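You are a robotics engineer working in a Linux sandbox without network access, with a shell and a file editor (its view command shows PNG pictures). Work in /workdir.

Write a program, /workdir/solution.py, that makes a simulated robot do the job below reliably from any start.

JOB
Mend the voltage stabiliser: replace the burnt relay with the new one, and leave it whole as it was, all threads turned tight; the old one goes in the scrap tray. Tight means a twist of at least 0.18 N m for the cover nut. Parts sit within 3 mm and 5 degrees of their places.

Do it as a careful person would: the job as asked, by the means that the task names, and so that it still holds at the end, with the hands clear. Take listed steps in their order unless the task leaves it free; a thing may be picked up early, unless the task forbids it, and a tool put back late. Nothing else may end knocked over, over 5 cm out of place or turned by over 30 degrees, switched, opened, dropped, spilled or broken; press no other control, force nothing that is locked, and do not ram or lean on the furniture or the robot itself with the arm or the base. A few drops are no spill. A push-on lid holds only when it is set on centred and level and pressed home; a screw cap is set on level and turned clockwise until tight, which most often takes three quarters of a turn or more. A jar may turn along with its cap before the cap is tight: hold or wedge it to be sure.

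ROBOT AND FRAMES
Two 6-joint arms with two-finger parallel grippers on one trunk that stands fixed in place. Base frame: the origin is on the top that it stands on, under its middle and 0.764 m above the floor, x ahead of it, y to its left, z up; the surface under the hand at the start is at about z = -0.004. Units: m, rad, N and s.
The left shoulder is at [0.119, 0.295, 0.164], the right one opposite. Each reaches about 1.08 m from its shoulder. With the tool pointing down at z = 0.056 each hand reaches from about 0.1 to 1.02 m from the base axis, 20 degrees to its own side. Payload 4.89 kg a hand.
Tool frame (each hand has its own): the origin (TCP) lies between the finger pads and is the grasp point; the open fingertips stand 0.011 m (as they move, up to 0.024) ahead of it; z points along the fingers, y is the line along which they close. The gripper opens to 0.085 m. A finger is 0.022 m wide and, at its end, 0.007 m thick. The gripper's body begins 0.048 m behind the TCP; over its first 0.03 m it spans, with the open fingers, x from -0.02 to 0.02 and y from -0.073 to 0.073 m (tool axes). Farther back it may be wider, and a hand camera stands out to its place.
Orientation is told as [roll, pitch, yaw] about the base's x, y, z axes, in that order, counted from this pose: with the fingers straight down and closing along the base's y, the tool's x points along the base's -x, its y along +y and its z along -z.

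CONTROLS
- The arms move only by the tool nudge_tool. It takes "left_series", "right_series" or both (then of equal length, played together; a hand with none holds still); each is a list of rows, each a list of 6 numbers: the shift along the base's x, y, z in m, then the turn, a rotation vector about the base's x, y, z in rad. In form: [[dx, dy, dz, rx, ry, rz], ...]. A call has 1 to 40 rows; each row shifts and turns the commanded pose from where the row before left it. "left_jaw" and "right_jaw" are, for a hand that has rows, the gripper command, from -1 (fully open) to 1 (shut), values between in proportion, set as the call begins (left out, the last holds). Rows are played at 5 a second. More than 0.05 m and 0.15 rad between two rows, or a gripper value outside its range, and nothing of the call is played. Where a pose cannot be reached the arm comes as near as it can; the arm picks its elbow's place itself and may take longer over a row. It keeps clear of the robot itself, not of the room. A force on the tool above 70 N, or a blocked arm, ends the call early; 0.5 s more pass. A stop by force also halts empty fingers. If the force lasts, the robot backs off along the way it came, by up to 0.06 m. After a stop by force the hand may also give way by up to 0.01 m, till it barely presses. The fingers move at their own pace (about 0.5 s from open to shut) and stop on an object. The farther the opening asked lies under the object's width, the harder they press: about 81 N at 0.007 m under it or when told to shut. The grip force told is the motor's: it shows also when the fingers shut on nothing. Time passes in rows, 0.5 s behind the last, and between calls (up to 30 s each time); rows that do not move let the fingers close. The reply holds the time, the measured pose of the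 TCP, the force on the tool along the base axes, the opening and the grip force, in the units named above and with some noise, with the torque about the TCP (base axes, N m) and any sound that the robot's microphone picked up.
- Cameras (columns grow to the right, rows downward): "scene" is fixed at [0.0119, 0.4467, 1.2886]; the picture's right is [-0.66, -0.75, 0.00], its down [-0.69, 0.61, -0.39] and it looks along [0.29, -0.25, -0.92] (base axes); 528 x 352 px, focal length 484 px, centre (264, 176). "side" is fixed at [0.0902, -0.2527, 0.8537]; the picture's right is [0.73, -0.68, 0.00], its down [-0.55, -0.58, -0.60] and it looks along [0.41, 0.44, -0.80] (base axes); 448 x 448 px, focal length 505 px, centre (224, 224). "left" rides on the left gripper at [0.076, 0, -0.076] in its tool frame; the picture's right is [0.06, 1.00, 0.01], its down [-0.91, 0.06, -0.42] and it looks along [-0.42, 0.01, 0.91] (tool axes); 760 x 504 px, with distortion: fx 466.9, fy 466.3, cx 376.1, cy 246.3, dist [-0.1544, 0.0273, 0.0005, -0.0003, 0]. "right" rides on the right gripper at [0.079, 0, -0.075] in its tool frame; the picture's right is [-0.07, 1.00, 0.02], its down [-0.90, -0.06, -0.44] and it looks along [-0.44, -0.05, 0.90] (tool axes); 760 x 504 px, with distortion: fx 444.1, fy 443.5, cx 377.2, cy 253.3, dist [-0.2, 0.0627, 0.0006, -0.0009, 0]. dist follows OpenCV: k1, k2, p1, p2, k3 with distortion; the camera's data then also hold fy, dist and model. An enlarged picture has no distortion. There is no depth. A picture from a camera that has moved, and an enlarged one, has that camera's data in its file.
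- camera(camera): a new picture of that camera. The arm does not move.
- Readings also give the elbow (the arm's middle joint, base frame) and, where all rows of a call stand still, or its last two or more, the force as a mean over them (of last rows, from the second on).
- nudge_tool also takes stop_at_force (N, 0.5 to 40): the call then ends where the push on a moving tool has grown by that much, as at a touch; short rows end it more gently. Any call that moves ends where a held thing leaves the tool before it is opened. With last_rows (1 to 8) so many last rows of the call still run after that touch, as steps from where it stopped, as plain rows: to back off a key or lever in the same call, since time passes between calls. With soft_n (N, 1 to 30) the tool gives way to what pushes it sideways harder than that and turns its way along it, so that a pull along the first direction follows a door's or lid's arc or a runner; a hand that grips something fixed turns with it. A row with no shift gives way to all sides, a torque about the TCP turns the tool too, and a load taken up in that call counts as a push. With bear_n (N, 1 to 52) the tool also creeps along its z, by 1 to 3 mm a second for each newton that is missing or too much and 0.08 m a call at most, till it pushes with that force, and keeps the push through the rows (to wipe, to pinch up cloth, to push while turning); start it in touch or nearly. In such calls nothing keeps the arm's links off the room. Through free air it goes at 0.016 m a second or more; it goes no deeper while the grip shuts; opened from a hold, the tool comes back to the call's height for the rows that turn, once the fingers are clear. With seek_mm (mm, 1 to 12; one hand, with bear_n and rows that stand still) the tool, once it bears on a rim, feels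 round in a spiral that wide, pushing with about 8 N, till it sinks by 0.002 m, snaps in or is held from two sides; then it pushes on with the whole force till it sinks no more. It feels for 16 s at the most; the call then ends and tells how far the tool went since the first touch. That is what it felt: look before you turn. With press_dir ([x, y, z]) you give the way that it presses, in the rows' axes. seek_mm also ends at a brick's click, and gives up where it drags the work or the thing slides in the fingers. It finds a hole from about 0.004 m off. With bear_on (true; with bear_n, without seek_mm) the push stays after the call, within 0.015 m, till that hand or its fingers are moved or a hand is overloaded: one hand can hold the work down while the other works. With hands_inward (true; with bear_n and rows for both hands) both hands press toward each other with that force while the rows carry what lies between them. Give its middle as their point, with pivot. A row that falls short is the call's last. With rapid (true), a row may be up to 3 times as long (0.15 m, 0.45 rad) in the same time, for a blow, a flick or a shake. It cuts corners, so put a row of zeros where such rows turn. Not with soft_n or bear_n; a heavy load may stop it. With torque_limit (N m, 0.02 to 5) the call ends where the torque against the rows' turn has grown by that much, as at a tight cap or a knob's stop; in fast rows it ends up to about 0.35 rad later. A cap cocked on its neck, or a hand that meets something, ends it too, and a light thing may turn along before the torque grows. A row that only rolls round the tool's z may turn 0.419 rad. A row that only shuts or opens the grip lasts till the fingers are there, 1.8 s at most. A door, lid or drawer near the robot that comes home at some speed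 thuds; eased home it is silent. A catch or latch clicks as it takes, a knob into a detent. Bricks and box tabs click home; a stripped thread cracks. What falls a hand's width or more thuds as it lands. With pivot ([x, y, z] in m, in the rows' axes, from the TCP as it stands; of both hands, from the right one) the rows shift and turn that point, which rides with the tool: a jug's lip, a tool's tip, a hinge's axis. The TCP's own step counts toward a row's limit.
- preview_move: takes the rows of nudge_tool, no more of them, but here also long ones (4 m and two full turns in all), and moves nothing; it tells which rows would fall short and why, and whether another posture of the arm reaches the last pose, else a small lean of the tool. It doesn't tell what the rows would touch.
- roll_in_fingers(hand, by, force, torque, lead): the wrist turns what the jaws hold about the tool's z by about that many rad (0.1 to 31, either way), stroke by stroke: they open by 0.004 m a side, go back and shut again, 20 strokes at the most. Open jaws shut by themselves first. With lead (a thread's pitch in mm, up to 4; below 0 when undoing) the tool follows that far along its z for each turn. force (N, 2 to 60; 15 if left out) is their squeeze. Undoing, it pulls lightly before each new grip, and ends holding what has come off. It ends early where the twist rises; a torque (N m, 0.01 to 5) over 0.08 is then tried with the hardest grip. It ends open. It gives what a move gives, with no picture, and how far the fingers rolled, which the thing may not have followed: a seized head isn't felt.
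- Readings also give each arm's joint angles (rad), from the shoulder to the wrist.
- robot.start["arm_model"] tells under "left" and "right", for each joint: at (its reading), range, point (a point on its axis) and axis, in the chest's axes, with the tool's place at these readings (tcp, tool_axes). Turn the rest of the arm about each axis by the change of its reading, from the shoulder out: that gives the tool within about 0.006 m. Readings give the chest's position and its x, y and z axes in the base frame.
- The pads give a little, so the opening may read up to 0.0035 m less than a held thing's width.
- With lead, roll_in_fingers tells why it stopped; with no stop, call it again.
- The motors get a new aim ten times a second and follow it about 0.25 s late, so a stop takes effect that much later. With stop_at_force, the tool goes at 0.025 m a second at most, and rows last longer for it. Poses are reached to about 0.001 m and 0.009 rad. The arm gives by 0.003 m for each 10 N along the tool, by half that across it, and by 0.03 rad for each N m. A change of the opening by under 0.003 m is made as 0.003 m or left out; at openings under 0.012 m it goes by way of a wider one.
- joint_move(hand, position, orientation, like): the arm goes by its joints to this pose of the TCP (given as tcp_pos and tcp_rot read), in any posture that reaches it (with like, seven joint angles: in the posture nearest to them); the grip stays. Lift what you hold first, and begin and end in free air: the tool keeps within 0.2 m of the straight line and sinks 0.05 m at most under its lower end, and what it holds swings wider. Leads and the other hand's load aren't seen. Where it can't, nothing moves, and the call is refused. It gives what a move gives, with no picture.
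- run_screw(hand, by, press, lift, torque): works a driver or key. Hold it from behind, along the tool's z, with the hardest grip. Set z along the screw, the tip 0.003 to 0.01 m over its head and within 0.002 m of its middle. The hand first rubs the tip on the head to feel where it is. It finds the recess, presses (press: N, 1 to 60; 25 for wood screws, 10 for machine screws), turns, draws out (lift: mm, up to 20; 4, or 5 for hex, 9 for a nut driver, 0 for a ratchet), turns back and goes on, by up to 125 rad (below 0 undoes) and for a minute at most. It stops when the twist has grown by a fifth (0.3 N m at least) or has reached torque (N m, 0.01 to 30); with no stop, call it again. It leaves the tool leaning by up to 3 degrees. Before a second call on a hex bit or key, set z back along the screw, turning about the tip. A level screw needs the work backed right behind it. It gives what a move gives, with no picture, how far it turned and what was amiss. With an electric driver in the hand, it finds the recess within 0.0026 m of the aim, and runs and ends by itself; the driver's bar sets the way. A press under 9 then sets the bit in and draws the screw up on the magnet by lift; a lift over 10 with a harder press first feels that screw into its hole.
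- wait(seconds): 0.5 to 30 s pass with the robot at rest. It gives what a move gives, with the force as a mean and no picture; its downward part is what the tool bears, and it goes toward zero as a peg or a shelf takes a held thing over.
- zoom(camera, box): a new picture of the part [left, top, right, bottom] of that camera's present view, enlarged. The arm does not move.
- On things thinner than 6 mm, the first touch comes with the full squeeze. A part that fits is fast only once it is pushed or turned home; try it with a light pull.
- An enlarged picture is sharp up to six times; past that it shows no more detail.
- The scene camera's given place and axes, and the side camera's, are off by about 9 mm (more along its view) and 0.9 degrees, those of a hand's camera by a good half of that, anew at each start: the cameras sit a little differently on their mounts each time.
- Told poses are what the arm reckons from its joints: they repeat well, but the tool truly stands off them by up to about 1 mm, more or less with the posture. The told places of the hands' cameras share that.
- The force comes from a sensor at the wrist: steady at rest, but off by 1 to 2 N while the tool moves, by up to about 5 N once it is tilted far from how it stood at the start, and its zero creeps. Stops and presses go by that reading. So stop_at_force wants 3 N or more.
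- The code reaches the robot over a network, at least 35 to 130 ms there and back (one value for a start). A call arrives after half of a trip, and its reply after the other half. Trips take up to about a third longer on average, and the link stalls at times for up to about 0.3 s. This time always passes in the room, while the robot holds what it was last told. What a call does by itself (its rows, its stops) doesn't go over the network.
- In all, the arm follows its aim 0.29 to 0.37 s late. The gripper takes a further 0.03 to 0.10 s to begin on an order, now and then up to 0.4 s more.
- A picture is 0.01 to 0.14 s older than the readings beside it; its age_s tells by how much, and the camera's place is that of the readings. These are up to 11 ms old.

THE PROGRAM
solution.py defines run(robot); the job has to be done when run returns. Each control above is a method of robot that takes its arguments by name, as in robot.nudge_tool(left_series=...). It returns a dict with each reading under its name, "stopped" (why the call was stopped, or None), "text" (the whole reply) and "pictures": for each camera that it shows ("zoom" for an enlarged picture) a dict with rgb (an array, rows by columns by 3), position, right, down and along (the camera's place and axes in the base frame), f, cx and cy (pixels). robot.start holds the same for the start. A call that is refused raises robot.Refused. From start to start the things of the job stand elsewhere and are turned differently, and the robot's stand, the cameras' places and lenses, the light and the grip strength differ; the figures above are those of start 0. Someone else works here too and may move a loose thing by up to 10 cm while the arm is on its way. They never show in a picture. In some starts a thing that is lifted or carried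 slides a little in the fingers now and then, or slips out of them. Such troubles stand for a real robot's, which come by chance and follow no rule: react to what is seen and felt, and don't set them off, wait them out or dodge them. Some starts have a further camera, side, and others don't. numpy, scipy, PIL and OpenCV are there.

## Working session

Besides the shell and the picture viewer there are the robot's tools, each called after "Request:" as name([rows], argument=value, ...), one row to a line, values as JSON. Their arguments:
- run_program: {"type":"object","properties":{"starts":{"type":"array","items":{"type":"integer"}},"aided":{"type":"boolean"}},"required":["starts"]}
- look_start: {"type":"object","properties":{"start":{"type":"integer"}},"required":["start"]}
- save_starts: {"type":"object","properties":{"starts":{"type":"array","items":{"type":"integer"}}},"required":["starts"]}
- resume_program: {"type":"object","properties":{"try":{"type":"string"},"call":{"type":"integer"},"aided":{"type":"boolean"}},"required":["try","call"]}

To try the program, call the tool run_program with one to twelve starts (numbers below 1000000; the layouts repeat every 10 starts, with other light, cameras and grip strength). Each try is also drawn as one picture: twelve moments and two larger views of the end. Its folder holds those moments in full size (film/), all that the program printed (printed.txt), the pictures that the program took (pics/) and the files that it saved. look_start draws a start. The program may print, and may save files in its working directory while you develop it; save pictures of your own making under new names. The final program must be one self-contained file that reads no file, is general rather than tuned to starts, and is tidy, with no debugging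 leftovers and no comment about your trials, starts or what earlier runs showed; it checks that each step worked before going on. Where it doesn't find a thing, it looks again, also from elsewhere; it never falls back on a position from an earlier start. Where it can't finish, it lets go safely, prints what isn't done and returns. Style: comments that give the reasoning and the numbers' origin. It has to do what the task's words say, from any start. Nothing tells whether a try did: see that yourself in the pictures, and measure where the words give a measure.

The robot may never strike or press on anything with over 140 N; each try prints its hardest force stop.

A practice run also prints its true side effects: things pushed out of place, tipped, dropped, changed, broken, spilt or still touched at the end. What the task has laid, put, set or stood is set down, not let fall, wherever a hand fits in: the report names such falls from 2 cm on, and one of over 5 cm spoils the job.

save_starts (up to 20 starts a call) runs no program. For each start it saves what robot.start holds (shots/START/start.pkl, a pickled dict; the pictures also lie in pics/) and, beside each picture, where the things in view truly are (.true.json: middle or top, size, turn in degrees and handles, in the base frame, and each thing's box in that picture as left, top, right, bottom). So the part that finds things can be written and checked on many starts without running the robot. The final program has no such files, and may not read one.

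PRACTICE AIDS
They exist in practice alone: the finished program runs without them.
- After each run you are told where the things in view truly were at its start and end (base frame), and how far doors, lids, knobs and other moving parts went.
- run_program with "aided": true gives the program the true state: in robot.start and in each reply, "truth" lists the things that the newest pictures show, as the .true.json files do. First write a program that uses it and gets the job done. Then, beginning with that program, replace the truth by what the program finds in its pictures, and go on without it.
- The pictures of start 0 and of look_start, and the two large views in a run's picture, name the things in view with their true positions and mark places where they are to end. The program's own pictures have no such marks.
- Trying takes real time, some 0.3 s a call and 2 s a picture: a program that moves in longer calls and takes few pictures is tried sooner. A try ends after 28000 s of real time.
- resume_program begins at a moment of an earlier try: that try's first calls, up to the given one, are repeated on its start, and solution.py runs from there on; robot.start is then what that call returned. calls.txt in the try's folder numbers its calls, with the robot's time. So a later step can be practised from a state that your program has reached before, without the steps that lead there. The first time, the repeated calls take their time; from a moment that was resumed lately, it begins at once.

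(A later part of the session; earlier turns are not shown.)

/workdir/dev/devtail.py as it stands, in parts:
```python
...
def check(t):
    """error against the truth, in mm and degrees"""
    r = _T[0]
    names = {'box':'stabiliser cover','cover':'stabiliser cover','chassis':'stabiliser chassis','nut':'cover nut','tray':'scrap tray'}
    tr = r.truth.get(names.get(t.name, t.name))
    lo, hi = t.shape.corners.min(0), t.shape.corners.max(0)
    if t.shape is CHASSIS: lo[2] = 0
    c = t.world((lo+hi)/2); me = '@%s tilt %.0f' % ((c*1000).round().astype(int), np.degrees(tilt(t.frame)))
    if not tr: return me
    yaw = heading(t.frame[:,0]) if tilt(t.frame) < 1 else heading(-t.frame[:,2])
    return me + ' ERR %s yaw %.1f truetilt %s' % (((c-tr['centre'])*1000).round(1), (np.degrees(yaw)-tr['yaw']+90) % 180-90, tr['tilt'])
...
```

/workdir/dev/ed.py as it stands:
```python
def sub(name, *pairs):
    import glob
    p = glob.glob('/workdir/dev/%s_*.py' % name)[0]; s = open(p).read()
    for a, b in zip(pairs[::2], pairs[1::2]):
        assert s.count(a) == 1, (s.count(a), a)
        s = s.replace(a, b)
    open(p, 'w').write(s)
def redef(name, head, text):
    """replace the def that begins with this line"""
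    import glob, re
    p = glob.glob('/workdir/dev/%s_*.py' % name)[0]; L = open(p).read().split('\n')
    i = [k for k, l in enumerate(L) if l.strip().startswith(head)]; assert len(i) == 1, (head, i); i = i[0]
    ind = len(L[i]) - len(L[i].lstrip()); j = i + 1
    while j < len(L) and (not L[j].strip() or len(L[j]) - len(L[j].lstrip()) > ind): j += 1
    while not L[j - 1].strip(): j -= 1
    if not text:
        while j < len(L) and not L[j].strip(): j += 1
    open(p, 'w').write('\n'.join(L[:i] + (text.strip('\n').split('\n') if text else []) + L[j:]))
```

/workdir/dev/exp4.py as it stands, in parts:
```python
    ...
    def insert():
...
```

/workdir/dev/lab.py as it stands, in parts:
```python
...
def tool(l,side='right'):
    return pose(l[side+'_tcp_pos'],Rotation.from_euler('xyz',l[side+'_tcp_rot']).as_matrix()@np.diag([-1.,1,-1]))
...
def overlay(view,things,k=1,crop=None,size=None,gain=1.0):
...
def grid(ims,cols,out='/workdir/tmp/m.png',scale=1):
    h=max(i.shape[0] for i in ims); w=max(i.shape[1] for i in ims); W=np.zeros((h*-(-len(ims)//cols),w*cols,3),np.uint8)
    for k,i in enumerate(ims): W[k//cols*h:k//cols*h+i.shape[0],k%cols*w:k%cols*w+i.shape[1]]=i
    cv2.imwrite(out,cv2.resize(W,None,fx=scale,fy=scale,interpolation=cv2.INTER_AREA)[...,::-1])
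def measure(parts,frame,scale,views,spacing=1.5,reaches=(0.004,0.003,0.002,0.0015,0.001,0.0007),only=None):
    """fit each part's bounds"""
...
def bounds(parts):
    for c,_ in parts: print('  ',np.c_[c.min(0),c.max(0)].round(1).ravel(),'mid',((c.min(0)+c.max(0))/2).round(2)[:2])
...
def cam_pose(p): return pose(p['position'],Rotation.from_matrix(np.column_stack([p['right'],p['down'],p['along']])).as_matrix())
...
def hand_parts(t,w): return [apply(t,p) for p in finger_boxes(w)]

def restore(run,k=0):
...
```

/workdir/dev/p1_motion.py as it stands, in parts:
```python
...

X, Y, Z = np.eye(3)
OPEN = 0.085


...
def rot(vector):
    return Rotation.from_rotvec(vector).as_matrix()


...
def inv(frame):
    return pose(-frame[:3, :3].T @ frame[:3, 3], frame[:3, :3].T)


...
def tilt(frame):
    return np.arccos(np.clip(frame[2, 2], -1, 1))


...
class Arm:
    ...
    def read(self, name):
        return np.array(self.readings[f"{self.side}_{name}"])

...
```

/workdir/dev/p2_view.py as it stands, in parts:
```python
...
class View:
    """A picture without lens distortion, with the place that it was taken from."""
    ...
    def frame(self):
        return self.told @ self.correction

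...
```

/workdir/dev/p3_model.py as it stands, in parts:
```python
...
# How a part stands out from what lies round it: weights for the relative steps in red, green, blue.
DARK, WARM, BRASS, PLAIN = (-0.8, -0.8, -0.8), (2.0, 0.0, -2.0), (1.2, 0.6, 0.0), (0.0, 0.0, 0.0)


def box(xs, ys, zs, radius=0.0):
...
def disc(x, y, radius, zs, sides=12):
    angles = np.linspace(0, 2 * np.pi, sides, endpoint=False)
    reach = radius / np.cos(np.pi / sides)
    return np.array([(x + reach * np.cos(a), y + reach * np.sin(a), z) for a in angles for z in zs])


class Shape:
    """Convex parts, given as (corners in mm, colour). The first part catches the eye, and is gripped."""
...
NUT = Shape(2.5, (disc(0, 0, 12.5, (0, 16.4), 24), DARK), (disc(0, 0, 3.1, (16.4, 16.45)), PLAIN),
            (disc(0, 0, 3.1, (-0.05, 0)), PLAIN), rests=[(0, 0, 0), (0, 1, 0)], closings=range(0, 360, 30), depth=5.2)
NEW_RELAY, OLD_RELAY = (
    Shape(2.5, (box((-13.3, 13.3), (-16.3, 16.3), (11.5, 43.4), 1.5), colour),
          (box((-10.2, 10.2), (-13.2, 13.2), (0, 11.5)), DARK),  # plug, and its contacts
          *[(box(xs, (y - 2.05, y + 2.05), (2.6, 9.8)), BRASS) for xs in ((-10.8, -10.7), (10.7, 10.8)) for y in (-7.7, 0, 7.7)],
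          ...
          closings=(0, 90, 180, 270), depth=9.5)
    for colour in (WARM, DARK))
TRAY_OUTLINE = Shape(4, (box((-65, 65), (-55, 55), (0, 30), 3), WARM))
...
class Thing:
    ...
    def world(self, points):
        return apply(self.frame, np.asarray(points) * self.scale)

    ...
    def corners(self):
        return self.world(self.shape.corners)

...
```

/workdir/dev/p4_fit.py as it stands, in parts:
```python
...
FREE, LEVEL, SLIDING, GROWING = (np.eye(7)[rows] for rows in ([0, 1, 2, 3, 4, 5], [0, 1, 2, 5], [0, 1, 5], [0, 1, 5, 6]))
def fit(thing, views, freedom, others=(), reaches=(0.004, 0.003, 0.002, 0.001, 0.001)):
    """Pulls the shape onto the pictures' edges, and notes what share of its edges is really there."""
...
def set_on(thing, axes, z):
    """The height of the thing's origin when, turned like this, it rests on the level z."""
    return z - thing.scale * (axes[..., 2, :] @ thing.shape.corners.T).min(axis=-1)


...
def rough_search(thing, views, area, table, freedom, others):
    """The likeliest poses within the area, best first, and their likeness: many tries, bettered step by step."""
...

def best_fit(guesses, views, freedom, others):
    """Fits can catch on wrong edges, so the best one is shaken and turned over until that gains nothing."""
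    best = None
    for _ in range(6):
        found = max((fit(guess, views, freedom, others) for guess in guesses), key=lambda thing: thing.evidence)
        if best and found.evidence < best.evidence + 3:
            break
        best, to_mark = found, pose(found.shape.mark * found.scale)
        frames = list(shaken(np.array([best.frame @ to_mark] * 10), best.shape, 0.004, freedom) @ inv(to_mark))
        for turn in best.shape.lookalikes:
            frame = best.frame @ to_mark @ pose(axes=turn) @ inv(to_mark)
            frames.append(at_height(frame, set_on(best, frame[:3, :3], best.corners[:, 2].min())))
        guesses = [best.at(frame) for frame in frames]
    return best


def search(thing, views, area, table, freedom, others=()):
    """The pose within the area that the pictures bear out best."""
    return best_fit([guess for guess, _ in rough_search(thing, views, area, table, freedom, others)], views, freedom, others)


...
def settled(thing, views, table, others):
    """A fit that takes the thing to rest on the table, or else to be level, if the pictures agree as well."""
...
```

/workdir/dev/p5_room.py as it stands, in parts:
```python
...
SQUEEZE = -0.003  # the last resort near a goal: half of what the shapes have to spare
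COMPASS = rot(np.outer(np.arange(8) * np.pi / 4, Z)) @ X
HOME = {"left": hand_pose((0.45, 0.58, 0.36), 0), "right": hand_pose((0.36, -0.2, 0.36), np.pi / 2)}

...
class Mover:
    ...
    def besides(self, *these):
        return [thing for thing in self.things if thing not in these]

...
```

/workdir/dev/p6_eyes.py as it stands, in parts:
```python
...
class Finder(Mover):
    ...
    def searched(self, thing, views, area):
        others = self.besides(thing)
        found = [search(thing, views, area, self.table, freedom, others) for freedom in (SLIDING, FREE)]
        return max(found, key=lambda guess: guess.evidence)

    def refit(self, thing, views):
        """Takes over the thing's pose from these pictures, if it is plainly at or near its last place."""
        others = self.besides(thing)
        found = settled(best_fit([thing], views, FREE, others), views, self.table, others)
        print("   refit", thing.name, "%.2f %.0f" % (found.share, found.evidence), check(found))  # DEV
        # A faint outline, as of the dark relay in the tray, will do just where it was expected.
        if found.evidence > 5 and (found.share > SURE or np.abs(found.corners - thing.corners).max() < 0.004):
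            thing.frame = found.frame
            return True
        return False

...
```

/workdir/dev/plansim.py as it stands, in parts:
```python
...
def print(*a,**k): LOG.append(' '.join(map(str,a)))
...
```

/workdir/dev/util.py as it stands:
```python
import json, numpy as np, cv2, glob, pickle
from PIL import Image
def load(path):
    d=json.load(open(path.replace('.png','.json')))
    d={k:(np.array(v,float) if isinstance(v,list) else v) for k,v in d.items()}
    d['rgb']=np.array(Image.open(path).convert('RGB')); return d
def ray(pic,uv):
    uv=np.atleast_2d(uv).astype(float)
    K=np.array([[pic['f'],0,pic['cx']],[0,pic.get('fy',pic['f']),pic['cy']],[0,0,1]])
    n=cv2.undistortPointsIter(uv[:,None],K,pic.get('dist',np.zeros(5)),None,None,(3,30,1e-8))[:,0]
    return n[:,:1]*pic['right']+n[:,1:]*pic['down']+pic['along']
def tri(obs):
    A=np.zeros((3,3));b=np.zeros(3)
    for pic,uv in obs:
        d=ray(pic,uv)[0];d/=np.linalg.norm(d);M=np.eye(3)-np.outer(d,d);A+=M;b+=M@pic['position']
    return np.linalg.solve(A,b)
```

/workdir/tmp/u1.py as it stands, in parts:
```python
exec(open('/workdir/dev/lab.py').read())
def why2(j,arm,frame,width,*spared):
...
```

```bash
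cd /workdir && cat dev/lab.py; ls runs/026_start18 ; ls runs/026_start18/pics | wc -l; grep -v preview runs/026_start18/trace.txt | sed -n '/FORCED drop/,$p' | cut -c1-110 | sed -n 9,50p
```

```text
import sys,os,glob,json,pickle,time
sys.path.insert(0,'/workdir/dev')
from util import load
for _f in sorted(glob.glob('/workdir/dev/p[0-9]_*.py')): exec(compile(open(_f).read(),_f,'exec'))
np.set_printoptions(suppress=True,linewidth=200,precision=2)
def shots(run,cam='right',zoom=False):
    """(picture, reply) of a run, in order"""
    log=pickle.load(open(run+'/log.pkl','rb'))
    files=[f for f in sorted(glob.glob(run+'/pics/*.png'))][-len(log):]
    out=[]
    for f,l in zip(files,log):
        kind=f.split('_')[-1][:-4]; assert kind==(l['kw']['camera'] if l['name']=='camera' else 'zoom'),(f,l['kw'])
        if l['kw']['camera']==cam and (zoom or kind!='zoom'):
            l['file']=f; l['T']={t['name']:t for t in l.get('truth') or []}; out.append((load(f),l))
    return out
def tool(l,side='right'):
    return pose(l[side+'_tcp_pos'],Rotation.from_euler('xyz',l[side+'_tcp_rot']).as_matrix()@np.diag([-1.,1,-1]))
def truth_frame(t):
    return level(*t['centre'][:2],t['foot_top_z'][0],np.radians(t['yaw']))
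def overlay(view,things,k=1,crop=None,size=None,gain=1.0):
    im=cv2.resize(view.rgb,None,fx=k,fy=k,interpolation=cv2.INTER_CUBIC); im=np.clip(im*gain,0,255).astype(np.uint8)
    cs,_=cv2.findContours(cv2.resize(view.valid,None,fx=k,fy=k),cv2.RETR_LIST,cv2.CHAIN_APPROX_NONE); cv2.drawContours(im,cs,-1,(0,120,255),1)
    for t in things:
        px,o,c,sh=(a[0] for a in drawn_edges(view,t.shape.samples,t.frame[None],t.scale)); P=t.world(t.shape.samples[:,0])
        for u in things: sh&=~u.shape.hides(u.local(P),u.local(view.place))
        for p in px[sh]: cv2.circle(im,tuple(int(round(x)) for x in (p+0.5)*k-0.5),1,(0,255,0),-1)
    if crop is not None:
        p=view.project(crop.corners)*k; c=(p.min(0)+p.max(0))/2; h=np.ptp(p,axis=0).max()*0.7
        im=cv2.warpAffine(im,np.array([[1,0,h-c[0]],[0,1,h-c[1]]])*size/2/h,(size,size),flags=cv2.INTER_AREA)
    return im
def grid(ims,cols,out='/workdir/tmp/m.png',scale=1):
    h=max(i.shape[0] for i in ims); w=max(i.shape[1] for i in ims); W=np.zeros((h*-(-len(ims)//cols),w*cols,3),np.uint8)
    for k,i in enumerate(ims): W[k//cols*h:k//cols*h+i.shape[0],k%cols*w:k%cols*w+i.shape[1]]=i
    cv2.imwrite(out,cv2.resize(W,None,fx=scale,fy=scale,interpolation=cv2.INTER_AREA)[...,::-1])
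def measure(parts,frame,scale,views,spacing=1.5,reaches=(0.004,0.003,0.002,0.0015,0.001,0.0007),only=None):
    """fit each part's bounds"""
    parts=[(c.copy(),col) for c,col in parts]
    for reach in reaches:
        whole=Thing('w',Shape(50,*parts),frame,scale)
        for i,(c,col) in enumerate(parts):
            if only and i not in only: continue
            t=Thing('p',Shape(spacing,(c,col)),frame,scale)
            f=[e for v in views if (e:=edges_found(v,t,[whole],reach))]
            if not f: continue
            P,N,m,w,ps=(np.concatenate(x) for x in zip(*f)); lo,hi=c.min(0),c.max(0); fr=(t.local(P)*1000-lo)/(hi-lo); n=N@frame[:3,:3]
            thin=hi[2]-lo[2]<0.2
            if thin: fr[:,2]=0.5
            J=np.c_[n*(1-fr),n*fr]; d=np.zeros(6)
            for wd in np.linspace(.6,.2,5)*reach:
                W=w**2/(1+((m+J@d)/wd)**2); d=-np.linalg.solve((J.T*W)@J+0.3*np.eye(6),(J.T*W)@m)
            d=d*1000/scale; parts[i]=(lo+d[:3]+(c-lo)/(hi-lo)*(hi+d[3:]-lo-d[:3]),col)
    return parts
def bounds(parts):
    for c,_ in parts: print('  ',np.c_[c.min(0),c.max(0)].round(1).ravel(),'mid',((c.min(0)+c.max(0))/2).round(2)[:2])
def perr(t,tr):
    c=t.corners; lo,hi=t.shape.corners.min(0),t.shape.corners.max(0)
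    if t.shape is CHASSIS: lo[2]=0
    return (t.world((lo+hi)/2)-tr['centre'])*1000
def yawerr(a,b,per=360): return (np.degrees(a)-b+per/2)%per-per/2
def dataset(s):
    S=shots(f'/workdir/runs/015_start{s}'); d=np.load(f'/workdir/tmp/C{s}.npz'); C=d['C']; T={}
    for p,l in S: T.update(l['T'])
    M=mount_of(s)
    return [View(p,C,hand_parts(cam_pose(p)@inv(M),0.085)) for p,l in S],float(d['zt']),T,T['stabiliser chassis']['size'][0]/.1775
def cam_pose(p): return pose(p['position'],Rotation.from_matrix(np.column_stack([p['right'],p['down'],p['along']])).as_matrix())
def mount_of(s,side='right'):
    st=pickle.load(open(f'/workdir/shots/{s}/start.pkl','rb')); return inv(tool(st,side))@cam_pose(st['pictures'][side])
def lying(T,sc):
    t=T['new relay']; R=rot(np.radians(t['yaw'])*Z)@rot(-np.pi/2*Y)
    return Thing('r',NEW_RELAY,pose(t['centre']-R@Z*0.0217*sc,R),sc)
def check(t): return ''
def hand_parts(t,w): return [apply(t,p) for p in finger_boxes(w)]

def restore(run,k=0):
    d=pickle.load(open(run+'/dump.pkl','rb'))[k]
    class R: Refused=KeyError
    r=R(); r.start=d['readings']; j=Job(r); j.table,j.clutter,j.mount=d['table'],d['clutter'],d['mount']; j.correction[:]=d['correction']
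    by={t.name:t for t in (j.chassis,j.cover,j.nut,j.old,j.new,j.tray)}
    for n,f,sc,c in d['things']:
        t=by.get(n) or Thing(n,solid(4,c*1000)); t.frame,t.scale=f,sc; j.things.append(t)
    for a,(aim,l,g) in zip((j.left,j.right),d['arms']): a.aim,a.load,a.grip=aim,by.get(l),g
    j.d=d; return j
def why(j,arm,frame,width,*spared):
    P=bulk(arm,frame,width)
    if not arm.can_take(frame): return 'no bulk (roll %.2f)'%arm.roll(frame)
    hand=P[-1:]+([arm.load.at(frame@arm.grip)] if arm.load else []); O=j.obstacles(arm,*spared)
    g=sorted((p.gap(o),p.name+str(i),o.name+(str(k-len(O)+8) if o.name=='arm' else '')) for i,p in enumerate(P+hand[1:]) if i>=2 for k,o in enumerate(O))
    own=[min(p.gap(l) for p in hand) for l in P[:5]]
    return ' '.join('%s-%s %.0f'%(a,b,1000*d) for d,a,b in g[:2])+' own %s low %.0f'%((np.array(own)*1000).round().astype(int),1000*(min(p.corners[:,2].min() for p in hand+P[2:])-j.table))
calls.txt
dump.pkl
film
film.png
log.pkl
pics
printed.txt
solution.py
trace.txt
350
#382 t764 nudge r [0.3601, -0.2005, 0.3604] [0.002, -0.005, 1.569] F [0.7, 0.1, 0.0] T [-0.02, 0.12, -0.01] w 
#384 t766 nudge r [0.3602, -0.2005, 0.3604] [0.002, -0.005, 1.569] F [0.6, 0.0, -0.1] T [0.01, 0.1, 0.0] w 0.0
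#385 t768 nudge r [0.3602, -0.2005, 0.3604] [0.002, -0.005, 1.569] F [0.6, 0.0, 0.1] T [-0.01, 0.11, 0.0] w 0.
#386 t773 nudge r [0.4737, 0.2995, 0.2216] [0.003, -0.101, -3.035] F [0.0, -0.8, 0.5] T [0.13, -0.01, -0.01] w
#389 t778 nudge r [0.4171, 0.2605, 0.2217] [0.003, -0.101, 1.344] F [1.1, -0.3, 0.5] T [0.04, 0.18, 0.01] w 0.
#392 t783 nudge r [0.389, 0.3065, 0.2217] [0.002, -0.101, -0.058] F [0.3, -1.0, 0.1] T [0.16, 0.05, 0.02] w 0.
   tray 0.71 @[431 301  13] tilt 0 ERR [ 0.1  1.2 -0.6] yaw -0.4 truetilt 0
   refit burnt relay 0.08 -65 @[428 302  91] tilt 11 ERR [ 16.8 -10.4  72.5] yaw -25.6 truetilt 90
#395 t788 nudge r [0.4499, 0.2929, 0.1741] [0.002, -0.096, -0.557] F [0.1, -0.2, 0.1] T [0.06, 0.05, 0.0] w 0.
#398 t793 nudge r [0.4303, 0.3206, 0.1742] [-0.005, -0.099, 1.344] F [0.9, -0.8, -0.6] T [0.16, 0.14, 0.03] w 
#401 t798 nudge r [0.413, 0.2932, 0.1736] [0.004, -0.101, -3.038] F [0.2, -0.2, 0.6] T [0.05, 0.03, 0.01] w 0.
   refit burnt relay 0.21 -23 @[438 305  87] tilt 11 ERR [27.3 -7.5 68.4] yaw 4.0 truetilt 90
   searched burnt relay 0.32 3 @[362 150  20] tilt 0 ERR [ -48.9 -161.9    0.8] yaw -36.7 truetilt 90
#404 t807 nudge r [0.3431, 0.1432, 0.1105] [-0.002, -0.101, -3.047] F [0.7, -0.3, 1.0] T [0.06, 0.09, -0.03] w
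#407 t813 nudge r [0.3717, 0.1681, 0.1102] [-0.002, -0.098, 0.834] F [-0.1, -0.5, 0.7] T [0.07, 0.02, 0.04] w 
#410 t818 nudge r [0.4051, 0.1286, 0.0989] [-0.004, 0.25, -0.564] F [0.4, -1.5, -0.1] T [0.21, 0.05, -0.05] w 
   refit burnt relay 0.25 -7 @[346 150 -10] tilt 105 ERR [ -64.9 -161.9  -28.7] yaw -33.7 truetilt 90
#413 t824 nudge r [0.3915, 0.306, 0.3226] [0.002, -0.099, -0.054] F [0.3, -1.3, -0.2] T [0.2, 0.05, 0.0] w 0.0
#416 t829 nudge r [0.4186, 0.2605, 0.3225] [-0.003, -0.103, 1.344] F [0.2, -1.0, 0.5] T [0.14, 0.04, 0.02] w 0
#419 t832 nudge r [0.4541, 0.2645, 0.3222] [0.0, -0.098, 2.243] F [0.0, -2.0, 0.1] T [0.3, 0.02, -0.01] w 0.08
   searched burnt relay 0.51 30 @[286 153 100] tilt 34 ERR [-125.4 -158.6   80.5] yaw 86.1 truetilt 90
#422 t839 nudge r [0.2695, 0.141, 0.1887] [0.0, -0.098, -2.939] F [0.9, -0.5, 0.5] T [0.08, 0.13, -0.01] w 0.0
#425 t844 nudge r [0.2837, 0.1692, 0.1883] [-0.004, -0.1, 1.447] F [1.2, -1.1, 0.6] T [0.17, 0.18, 0.04] w 0.0
#428 t849 nudge r [0.3066, 0.1452, 0.1887] [0.002, -0.1, -0.457] F [0.0, -0.4, 0.4] T [0.08, 0.01, 0.02] w 0.0
   refit burnt relay 0.28 -6 @[280 150 102] tilt 22 ERR [-130.8 -161.9   82.7] yaw 86.5 truetilt 90
#431 t857 nudge r [0.4201, 0.2001, 0.3799] [-0.002, -0.001, 1.567] F [-0.1, -0.8, -0.4] T [0.11, -0.02, -0.01]
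#434 t860 nudge r [0.4198, 0.1101, 0.3804] [-0.002, 0.0, 1.576] F [0.2, -0.7, 0.6] T [0.12, 0.03, -0.03] w 0.0
#437 t862 nudge r [0.4203, 0.0198, 0.3805] [-0.001, -0.002, 1.569] F [-0.1, -0.5, 0.8] T [0.09, 0.02, 0.0] w 0
#440 t865 nudge r [0.4196, -0.0698, 0.3801] [0.005, 0.002, 1.567] F [0.2, 0.1, 0.9] T [0.0, 0.05, 0.01] w 0.08
#443 t868 nudge r [0.42, -0.1599, 0.38] [-0.002, 0.002, 1.569] F [0.7, -1.0, 0.6] T [0.16, 0.12, 0.01] w 0.084
#446 t870 nudge r [0.4198, -0.2498, 0.3801] [0.002, -0.002, 1.572] F [0.7, -0.6, 0.3] T [0.1, 0.1, 0.01] w 0.0
#449 t873 nudge r [0.4197, -0.3401, 0.3806] [0.002, -0.002, 1.572] F [-0.2, -0.6, -0.1] T [0.08, -0.02, 0.0] w
   searched burnt relay 0.42 117 @[398 314  15] tilt 122 ERR [-13.2   1.8  -3.8] yaw 41.6 truetilt 90
#452 t888 nudge r [0.3791, 0.3107, 0.0973] [0.001, -0.101, -2.991] F [1.1, -0.9, 0.3] T [0.15, 0.13, -0.01] w 
#455 t893 nudge r [0.3956, 0.3374, 0.0973] [0.0, -0.101, 1.393] F [0.5, -2.2, 0.5] T [0.31, 0.06, 0.01] w 0.08
#458 t898 nudge r [0.4153, 0.3132, 0.0969] [0.0, -0.096, -0.508] F [0.4, -0.4, 0.6] T [0.09, 0.09, 0.0] w 0.08
   refit burnt relay 0.21 -17 @[400 320  22] tilt 75 ERR [-11.3   8.2   2.8] yaw -85.0 truetilt 90
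#461 t907 nudge r [0.4194, -0.2206, 0.3812] [-0.003, -0.002, -1.571] F [1.1, -0.5, 0.8] T [0.08, 0.18, 0.01] w
#464 t910 nudge r [0.4193, -0.1395, 0.3803] [0.002, 0.002, -1.571] F [0.6, -1.3, -0.2] T [0.21, 0.09, 0.01] w 
#467 t913 nudge r [0.4194, -0.0601, 0.3804] [0.002, 0.002, -1.571] F [0.2, -1.0, 0.3] T [0.16, 0.03, -0.02] w 
#470 t915 nudge r [0.4194, 0.0199, 0.3803] [0.002, 0.002, -1.571] F [0.4, -0.8, 0.7] T [0.13, 0.05, 0.02] w 0.
#473 t918 nudge r [0.419, 0.0998, 0.3806] [0.002, 0.002, -1.571] F [0.4, -1.1, -0.9] T [0.19, 0.05, -0.01] w 0
```

```bash
cd /workdir && cat >> dev/lab.py <<'E'
def views_of(run,j,ns):
    log=pickle.load(open(run+'/log.pkl','rb')); files=sorted(glob.glob(run+'/pics/*.png'),key=lambda f:int(os.path.basename(f).split('_')[0]))[-len(log):]
    W=[];T={}
    for f,l in zip(files,log):
        if l['n'] in ns:
            W.append(View(load(f),j.correction,hand_parts(tool(l),l['right_gripper_width']))); T.update({t['name']:t for t in l.get('truth') or []})
    return W,T
E
cat > tmp/w2.py <<'E'
exec(open('/workdir/dev/lab.py').read())
run='runs/026_start18'; j=restore(run,0); W,T=views_of(run,j,[387,390,393,453,456,459]); print(T['burnt relay'])
ims=[v.rgb for v in W]
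run='runs/026_start11'
import re
L=open(run+'/trace.txt').read(); i=L.index('refit burnt relay 0.47'); n=int(re.findall(r'#(\d+)',L[:i])[-1]); print(n)
j=restore(run,0); W,T=views_of(run,j,range(n-6,n+2)); ims+=[v.rgb for v in W]; print(T['burnt relay'])
grid(ims,3,scale=0.55)
E
python tmp/w2.py
```

```text
Traceback (most recent call last):
  File "/workdir/tmp/w2.py", line 2, in <module>
    run='runs/026_start18'; j=restore(run,0); W,T=views_of(run,j,[387,390,393,453,456,459]); print(T['burnt relay'])
                                                  ~~~~~~~~^^^^^^^^^^^^^^^^^^^^^^^^^^^^^^^^^
  File "<string>", line 95, in views_of
  File "<string>", line 17, in tool
KeyError: 'right_tcp_pos'
```

View /workdir/tmp/m.png

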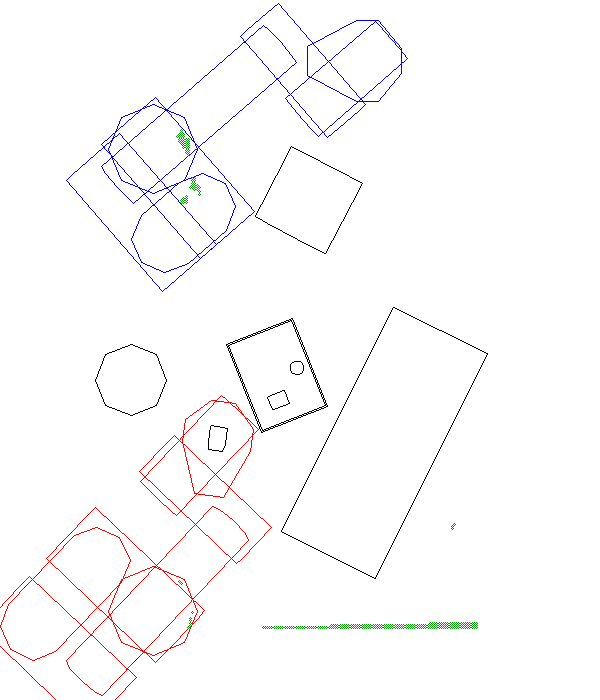

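```bash
cd /workdir && python - <<'E'
s=open('dev/lab.py').read()
s=s.replace("W.append(View(load(f),j.correction,hand_parts(tool(l),l['right_gripper_width'])))","p=load(f); W.append(View(p,j.correction,hand_parts(cam_pose(p)@j.correction@inv(j.mount),0.085)))")
open('dev/lab.py','w').write(s)
E
python tmp/w2.py
```

```text
{'name': 'burnt relay', 'centre': [0.411, 0.312, 0.019], 'size': [0.027, 0.032, 0.043], 'yaw': -123.0, 'tilt': 90, 'foot_top_z': [0.003, 0.035]}
308
{'name': 'burnt relay', 'centre': [0.365, 0.292, 0.007], 'size': [0.027, 0.033, 0.043], 'yaw': 81.0, 'tilt': 90, 'foot_top_z': [-0.009, 0.023]}
```

View /workdir/tmp/m.png

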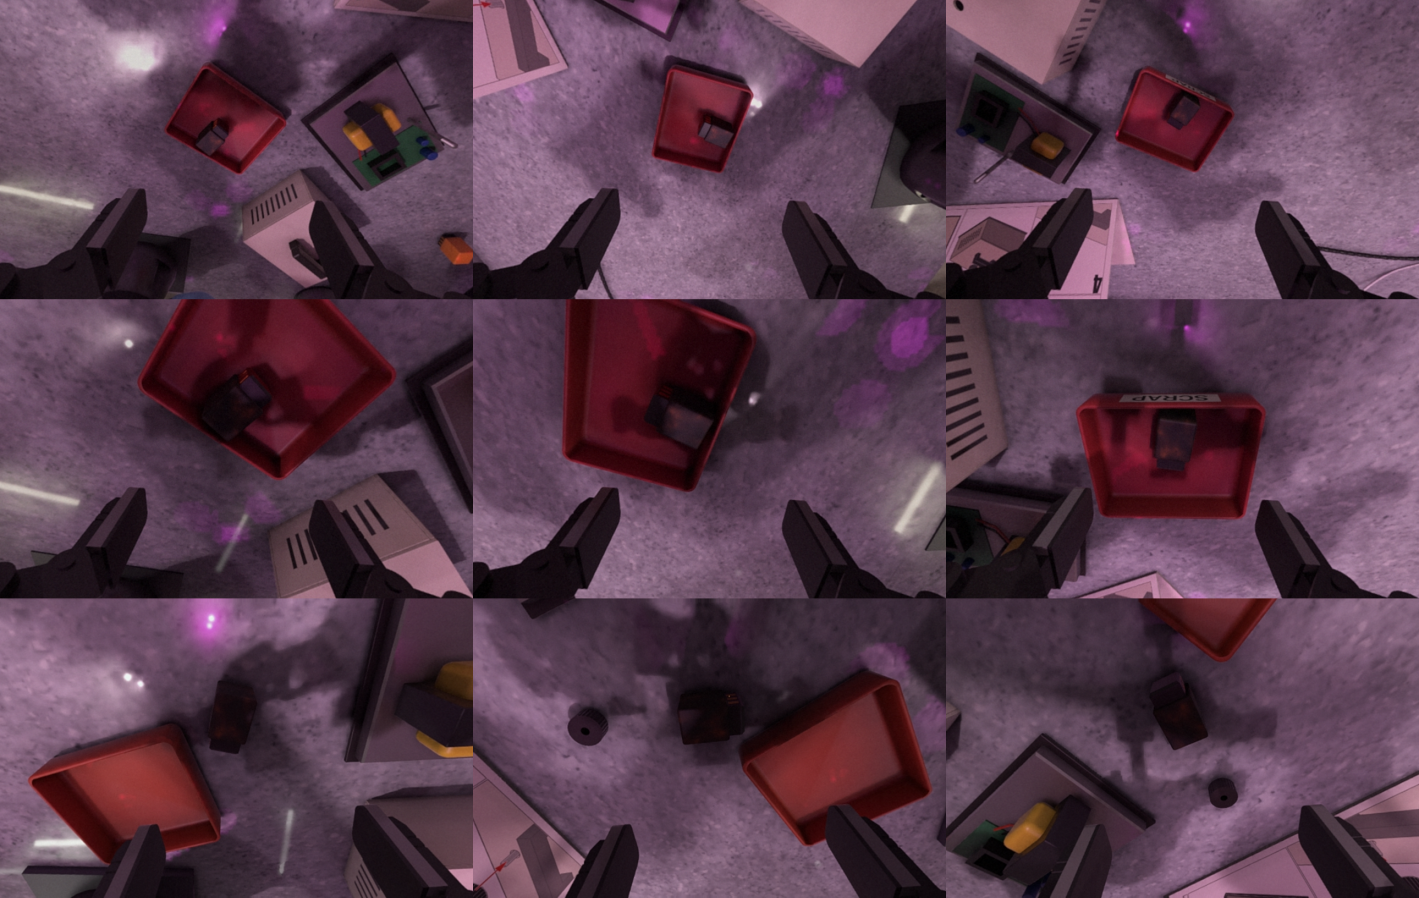

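```bash
cd /workdir && cat > tmp/w3.py <<'E'
# replay the refits and searches of dark things in earlier runs
exec(open('/workdir/dev/lab.py').read())
import re
def events(run,pat):
    L=open(run+'/trace.txt').read(); log=[l['n'] for l in pickle.load(open(run+'/log.pkl','rb'))]
    for m in re.finditer(pat,L):
        n=int(re.findall(r'#(\d+)',L[max(0,m.start()-3000):m.start()])[-1]); yield [k for k in log if k<=n+1][-3:], L[m.start():L.index('\n',m.start())]
def centre(t): return t.world((t.shape.corners.min(0)+t.shape.corners.max(0))/2)
for run,k,name,true,sel in (('026_start18',0,'burnt relay',(411,312,19),(0,1,4)),('026_start11',3,'burnt relay',(365,292,7),(0,1,2)),('026_start10',1,'burnt relay',(318,241,19.5),(0,1,2)),
                        ('026_start14',1,'burnt relay',(266,293,15),(0,1,2)),('026_start13',1,'nut',(538,248,9),(1,3,4)),('026_start16',1,'nut',(458,124,2),(2,3))):
    run='runs/'+run; j=restore(run,k); t={x.name:x for x in j.things}[name]; E=list(events(run,'refit '+name)); true=np.array(true)/1000
    for i in sel:
        ns,line=E[i]; W,T=views_of(run,j,ns); g=j.searched(t,W,true[:2]+[[-0.15],[0.15]])
        print(run[5:],i,name,'%.2f %.0f'%(g.share,g.evidence),((centre(g)-true)*1000).round(),'tilt %.0f'%np.degrees(tilt(g.frame)),flush=True)
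E
OMP_NUM_THREADS=1 python tmp/w3.py > tmp/w3_old.txt &
sleep 3; cat > tmp/e1.py <<'E'
import sys; sys.path.insert(0,'dev')
from ed import *
sub('p3','''DARK, WARM, BRASS, PLAIN = (-0.8, -0.8, -0.8), (2.0, 0.0, -2.0), (1.2, 0.6, 0.0), (0.0, 0.0, 0.0)
''','''DARK, WARM, BRASS, PLAIN = (-0.8, -0.8, -0.8), (2.0, 0.0, -2.0), (1.2, 0.6, 0.0), (0.0, 0.0, 0.0)
SOOTY = (-2.4, 0.0, 0.0)  # in the red tray, a black thing is darker only in red
''','''(0, 11.5)), DARK),  # plug''','''(0, 11.5)), SOOTY),  # plug''','for colour in (WARM, DARK))','for colour in (WARM, SOOTY))',
'''rests=[(0, 0, 0), (0, 1, 0)], closings=range(0, 360, 30), depth=5.2)''','''rests=[(0, 0, 0), (0, 1, 0)], lookalikes=rot(np.pi / 2 * COMPASS),
            closings=range(0, 360, 30), depth=5.2)''')
sub('p5','''COMPASS = rot(np.outer(np.arange(8) * np.pi / 4, Z)) @ X
''','')
sub('p1','''X, Y, Z = np.eye(3)
''','''X, Y, Z = np.eye(3)
COMPASS = np.array([(np.cos(angle), np.sin(angle), 0) for angle in np.arange(8) * np.pi / 4])
''')
sub('p4','def best_fit(guesses, views, freedom, others):','def best_fit(guesses, views, table, freedom, others):',
'''        found = max((fit(guess, views, freedom, others) for guess in guesses), key=lambda thing: thing.evidence)
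''','''        fits = [fit(guess, views, freedom, others) for guess in guesses]
        for thing in fits:  # nothing sinks into the table: each millimetre past the second costs as much as 20 edges
            thing.evidence -= 14000 * max(0, table - 0.002 - thing.corners[:, 2].min())
        found = max(fits, key=lambda thing: thing.evidence)
''','set_on(best, frame[:3, :3], best.corners[:, 2].min())','set_on(best, frame[:3, :3], max(best.corners[:, 2].min(), table))',
'''    return best_fit([guess for guess, _ in rough_search(thing, views, area, table, freedom, others)], views, freedom, others)
''','''    guesses = [guess for guess, _ in rough_search(thing, views, area, table, freedom, others)]
    return best_fit(guesses, views, table, freedom, others)
''')
sub('p6','best_fit([thing], views, FREE, others)','best_fit([thing], views, self.table, FREE, others)')
E
python tmp/e1.py; OMP_NUM_THREADS=1 python tmp/w3.py > tmp/w3_new.txt; wait; paste tmp/w3_old.txt <(cut -d' ' -f3- tmp/w3_new.txt)
```

```text
026_start18 0 burnt relay 0.37 10 [ 3. 43.  6.] tilt 43	burnt relay 0.39 19 [-11.   4.  10.] tilt 44
026_start18 1 burnt relay 0.23 -11 [12. 44. 12.] tilt 21	burnt relay 0.31 1 [  44. -129.    2.] tilt 10
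026_start18 4 burnt relay 0.33 2 [-143.   41.   66.] tilt 151	burnt relay 0.32 1 [-156.   44.   49.] tilt 61
026_start11 0 burnt relay 0.67 154 [-0.  0. -0.] tilt 90	burnt relay 0.64 142 [-0.  0. -0.] tilt 90
026_start11 1 burnt relay 0.81 81 [ 5. -0. -7.] tilt 0	burnt relay 0.47 65 [-0.  0. -1.] tilt 91
026_start11 2 burnt relay 0.48 75 [-0.  0. -0.] tilt 90	burnt relay 0.46 64 [-0.  0. -0.] tilt 91
026_start10 0 burnt relay 0.67 180 [ 0.  1. -3.] tilt 180	burnt relay 0.65 170 [ 0.  1. -2.] tilt 180
026_start10 1 burnt relay 0.68 73 [ -0.   1. -13.] tilt 4	burnt relay 0.42 23 [ 2. -5. -2.] tilt 0
026_start10 2 burnt relay 0.61 141 [-0.  1. -2.] tilt 180	burnt relay 0.62 146 [-0.  1. -2.] tilt 180
026_start14 0 burnt relay 0.42 12 [-32. 152.  -1.] tilt 77	burnt relay 0.37 6 [ -1. -20.  27.] tilt 169
026_start14 1 burnt relay 0.82 64 [ 1.  1. -3.] tilt 88	burnt relay 0.66 51 [-2.  2. -4.] tilt 90
026_start14 2 burnt relay 0.65 44 [-2.  1. -4.] tilt 90	burnt relay 0.64 43 [-2.  1. -4.] tilt 90
026_start13 1 nut 0.50 27 [ 3. -2. -5.] tilt 0	nut 0.55 38 [40. 58. 65.] tilt 63
026_start13 3 nut 0.61 58 [ 2. -2. -5.] tilt 14	nut 0.57 51 [ 2. -2. -5.] tilt 9
026_start13 4 nut 0.61 59 [ 2. -2. -5.] tilt 16	nut 0.58 56 [ 2. -3. -1.] tilt 90
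026_start16 2 nut 0.78 75 [ 1.  1. -5.] tilt 24	nut 0.62 50 [-0.  0.  0.] tilt 0
026_start16 3 nut 0.70 93 [ 0. -0. -4.] tilt 8	nut 0.66 47 [-0.  0. -4.] tilt 2
```

```bash
cd /workdir && cat > tmp/w4.py <<'E'
exec(open('/workdir/tmp/w3.py').read().split('for run,k,name')[0])
ims=[]
for run,k,name,true,sel in (('026_start13',1,'nut',(538,248,9),(4,)),('026_start16',1,'nut',(458,124,2),(2,))):
    run='runs/'+run; j=restore(run,k); t={x.name:x for x in j.things}[name]; E=list(events(run,'refit '+name)); true=np.array(true)/1000
    for i in sel:
        ns,line=E[i]; W,T=views_of(run,j,ns); g=j.searched(t,W,true[:2]+[[-0.03],[0.03]]); print(j.table,g.frame,T.get('cover nut'))
        ims+=[overlay(v,th,3,g,260,1.6) for v in W for th in ([],[g])]
grid(ims,6,scale=0.9)
E
OMP_NUM_THREADS=1 python tmp/w4.py
```

```text
-0.0042401814279330536 [[ 0.7  -0.67 -0.25  0.54]
 [ 0.71  0.69  0.12  0.24]
 [ 0.09 -0.26  0.96 -0.  ]
 [ 0.    0.    0.    1.  ]] {'name': 'cover nut', 'centre': [0.538, 0.248, 0.009], 'size': [0.025, 0.025, 0.016], 'yaw': 29.0, 'tilt': 90, 'foot_top_z': [-0.008, 0.026]}
-0.005952424504913491 [[ 0.5  -0.86  0.    0.46]
 [ 0.86  0.5   0.    0.12]
 [ 0.    0.    1.   -0.01]
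 [ 0.    0.    0.    1.  ]] None
```

View /workdir/tmp/m.png

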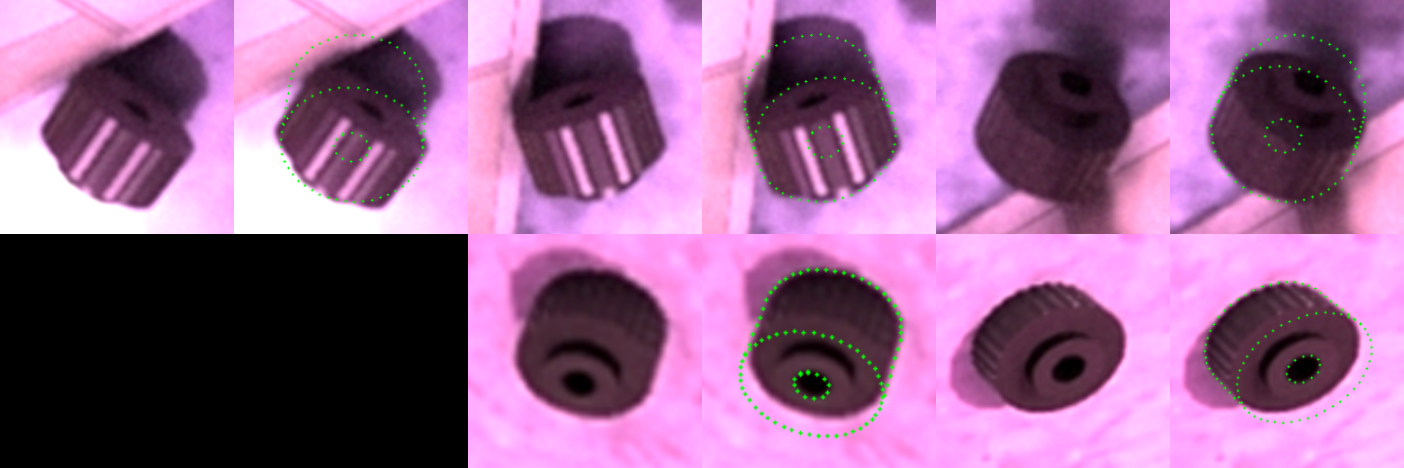

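```bash
cd /workdir && cat > tmp/w4.py <<'E'
exec(open('/workdir/tmp/w3.py').read().split('for run,k,name')[0])
ims=[]
parts=[(disc(0,0,12.5,(4,16.4),24),DARK),(disc(0,0,6.2,(0,4),16),PLAIN),(disc(0,0,3.1,(16.4,16.45)),PLAIN),(disc(0,0,3.1,(-.05,0)),PLAIN)]
S=Shape(2.5,*parts,rests=[(0,0,0),(0,1,0),(2,0,0)],lookalikes=[*rot(np.pi/2*COMPASS),rot(np.pi*X)])
for run,k,name,true,sel in (('026_start13',1,'nut',(538,248,9),(4,)),('026_start16',1,'nut',(458,124,2),(3,))):
    run='runs/'+run; j=restore(run,k); t={x.name:x for x in j.things}[name]; E=list(events(run,'refit '+name)); true=np.array(true)/1000; t.shape=S
    for i in sel:
        ns,line=E[i]; W,T=views_of(run,j,ns); g=j.searched(t,W,true[:2]+[[-0.03],[0.03]]); g=settled(g,W,j.table,j.besides(t)); print(j.table,g.frame[2],g.share,g.evidence,1000*centre(g),g.scale)
        ims+=[overlay(v,th,3,g,260,1.6) for v in W for th in ([],[g])]
        bounds(measure(parts,g.frame,g.scale,W,reaches=(.002,.0015,.001,.0007)))
grid(ims,6,scale=0.9)
E
OMP_NUM_THREADS=1 python tmp/w4.py
```

```text
-0.0042401814279330536 [0.   1.   0.   0.01] 0.7354571406339021 91.18472273349762 [538.09 248.48   8.13] 0.9813314342978507Traceback (most recent call last):
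  File "/workdir/tmp/w4.py", line 10, in <module>
    bounds(measure(parts,g.frame,g.scale,W,reaches=(.002,.0015,.001,.0007)))
           ~~~~~~~^^^^^^^^^^^^^^^^^^^^^^^^^^^^^^^^^^^^^^^^^^^^^^^^^^^^^^^^^
  File "<string>", line 39, in measure
  File "/workdir/dev/p3_model.py", line 45, in __init__
    self.skeleton = np.concatenate([self.corners, self.few_samples[:, 0]])
                                                  ~~~~~~~~~~~~~~~~^^^^^^
IndexError: too many indices for array: array is 1-dimensional, but 2 were indexed
```

View /workdir/tmp/m.png

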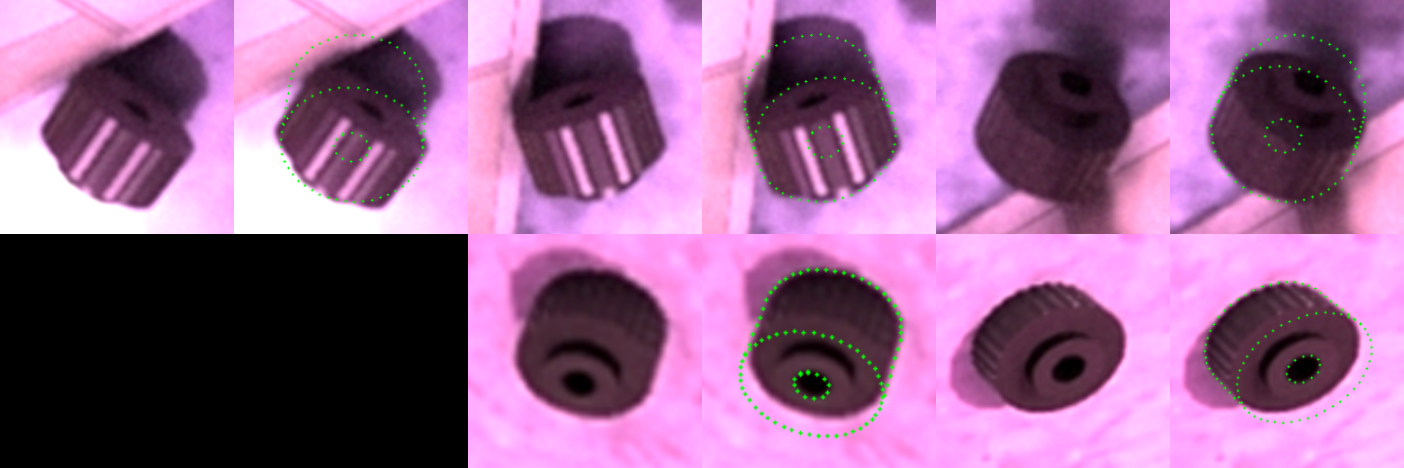

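```bash
cd /workdir && sed -i "s/Shape(50,\*parts)/Shape(2,*parts)/; s/def measure(parts,frame,scale,views,spacing=1.5/def measure(parts,frame,scale,views,spacing=1.0/" dev/lab.py && OMP_NUM_THREADS=1 python tmp/w4.py
```

```text
-0.0042401814279330536 [0.   1.   0.   0.01] 0.7354571406339021 91.18472273349762 [538.09 248.48   8.13] 0.9813314342978507Traceback (most recent call last):
  File "/workdir/tmp/w4.py", line 10, in <module>
    bounds(measure(parts,g.frame,g.scale,W,reaches=(.002,.0015,.001,.0007)))
           ~~~~~~~^^^^^^^^^^^^^^^^^^^^^^^^^^^^^^^^^^^^^^^^^^^^^^^^^^^^^^^^^
  File "<string>", line 45, in measure
ValueError: too many values to unpack (expected 5)
```

View /workdir/tmp/m.png

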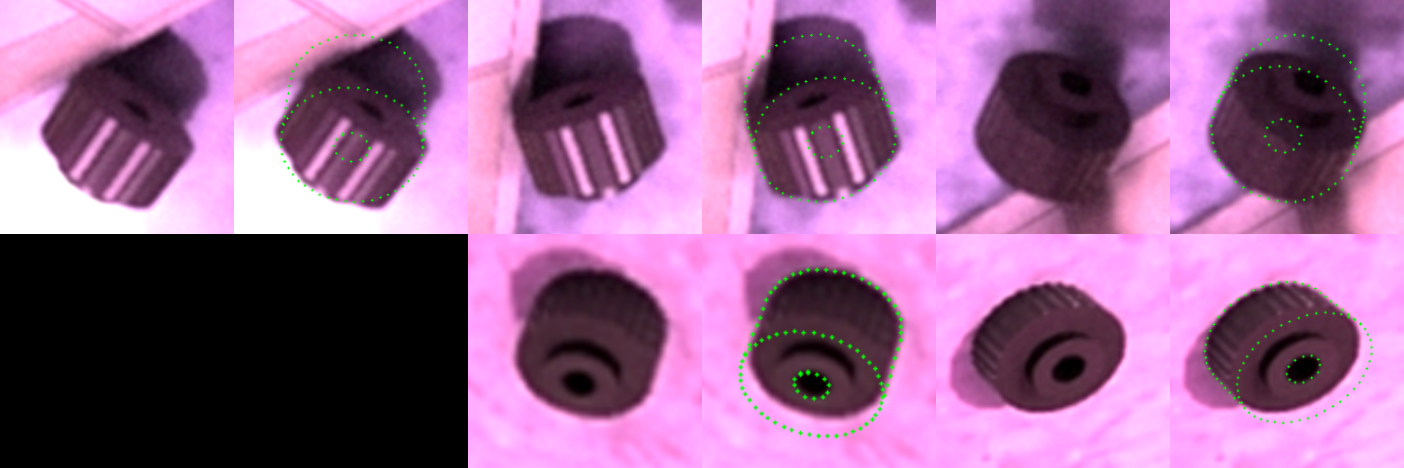

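```bash
cd /workdir && sed -i "s/P,N,m,w,ps=(np/P,N,m,w,ps,_=(np/" dev/lab.py && OMP_NUM_THREADS=1 python tmp/w4.py
```

```text
-0.0042401814279330536 [0.   1.   0.   0.01] 0.7354571406339021 91.18472273349762 [538.09 248.48   8.13] 0.9813314342978507
   [-12.4  12.2 -11.8  12.8   4.   16.4] mid [-0.1   0.52]
   [-6.8  6.5 -6.6  7.5  0.2  4. ] mid [-0.15  0.41]
   [-3.2  2.7 -2.5  3.5 16.4 16.4] mid [-0.25  0.47]
   [-2.9  2.8 -2.8  3.2  0.3  0.4] mid [-0.06  0.24]
-0.005952424504913491 [-0.    0.   -1.    0.01] 0.7638336187453287 117.25713580548762 [457.51 124.25   2.08] 0.9734464804216552
   [-12.6  12.6 -12.5  12.6   4.3  16.2] mid [-0.    0.04]
   [-6.7  6.7 -6.8  6.9  0.5  4.3] mid [0.02 0.05]
   [-3.2  3.2 -3.2  3.2 16.4 16.4] mid [0. 0.]
   [-3.1  3.2 -3.1  3.3  0.3  0.4] mid [0.02 0.08]
```

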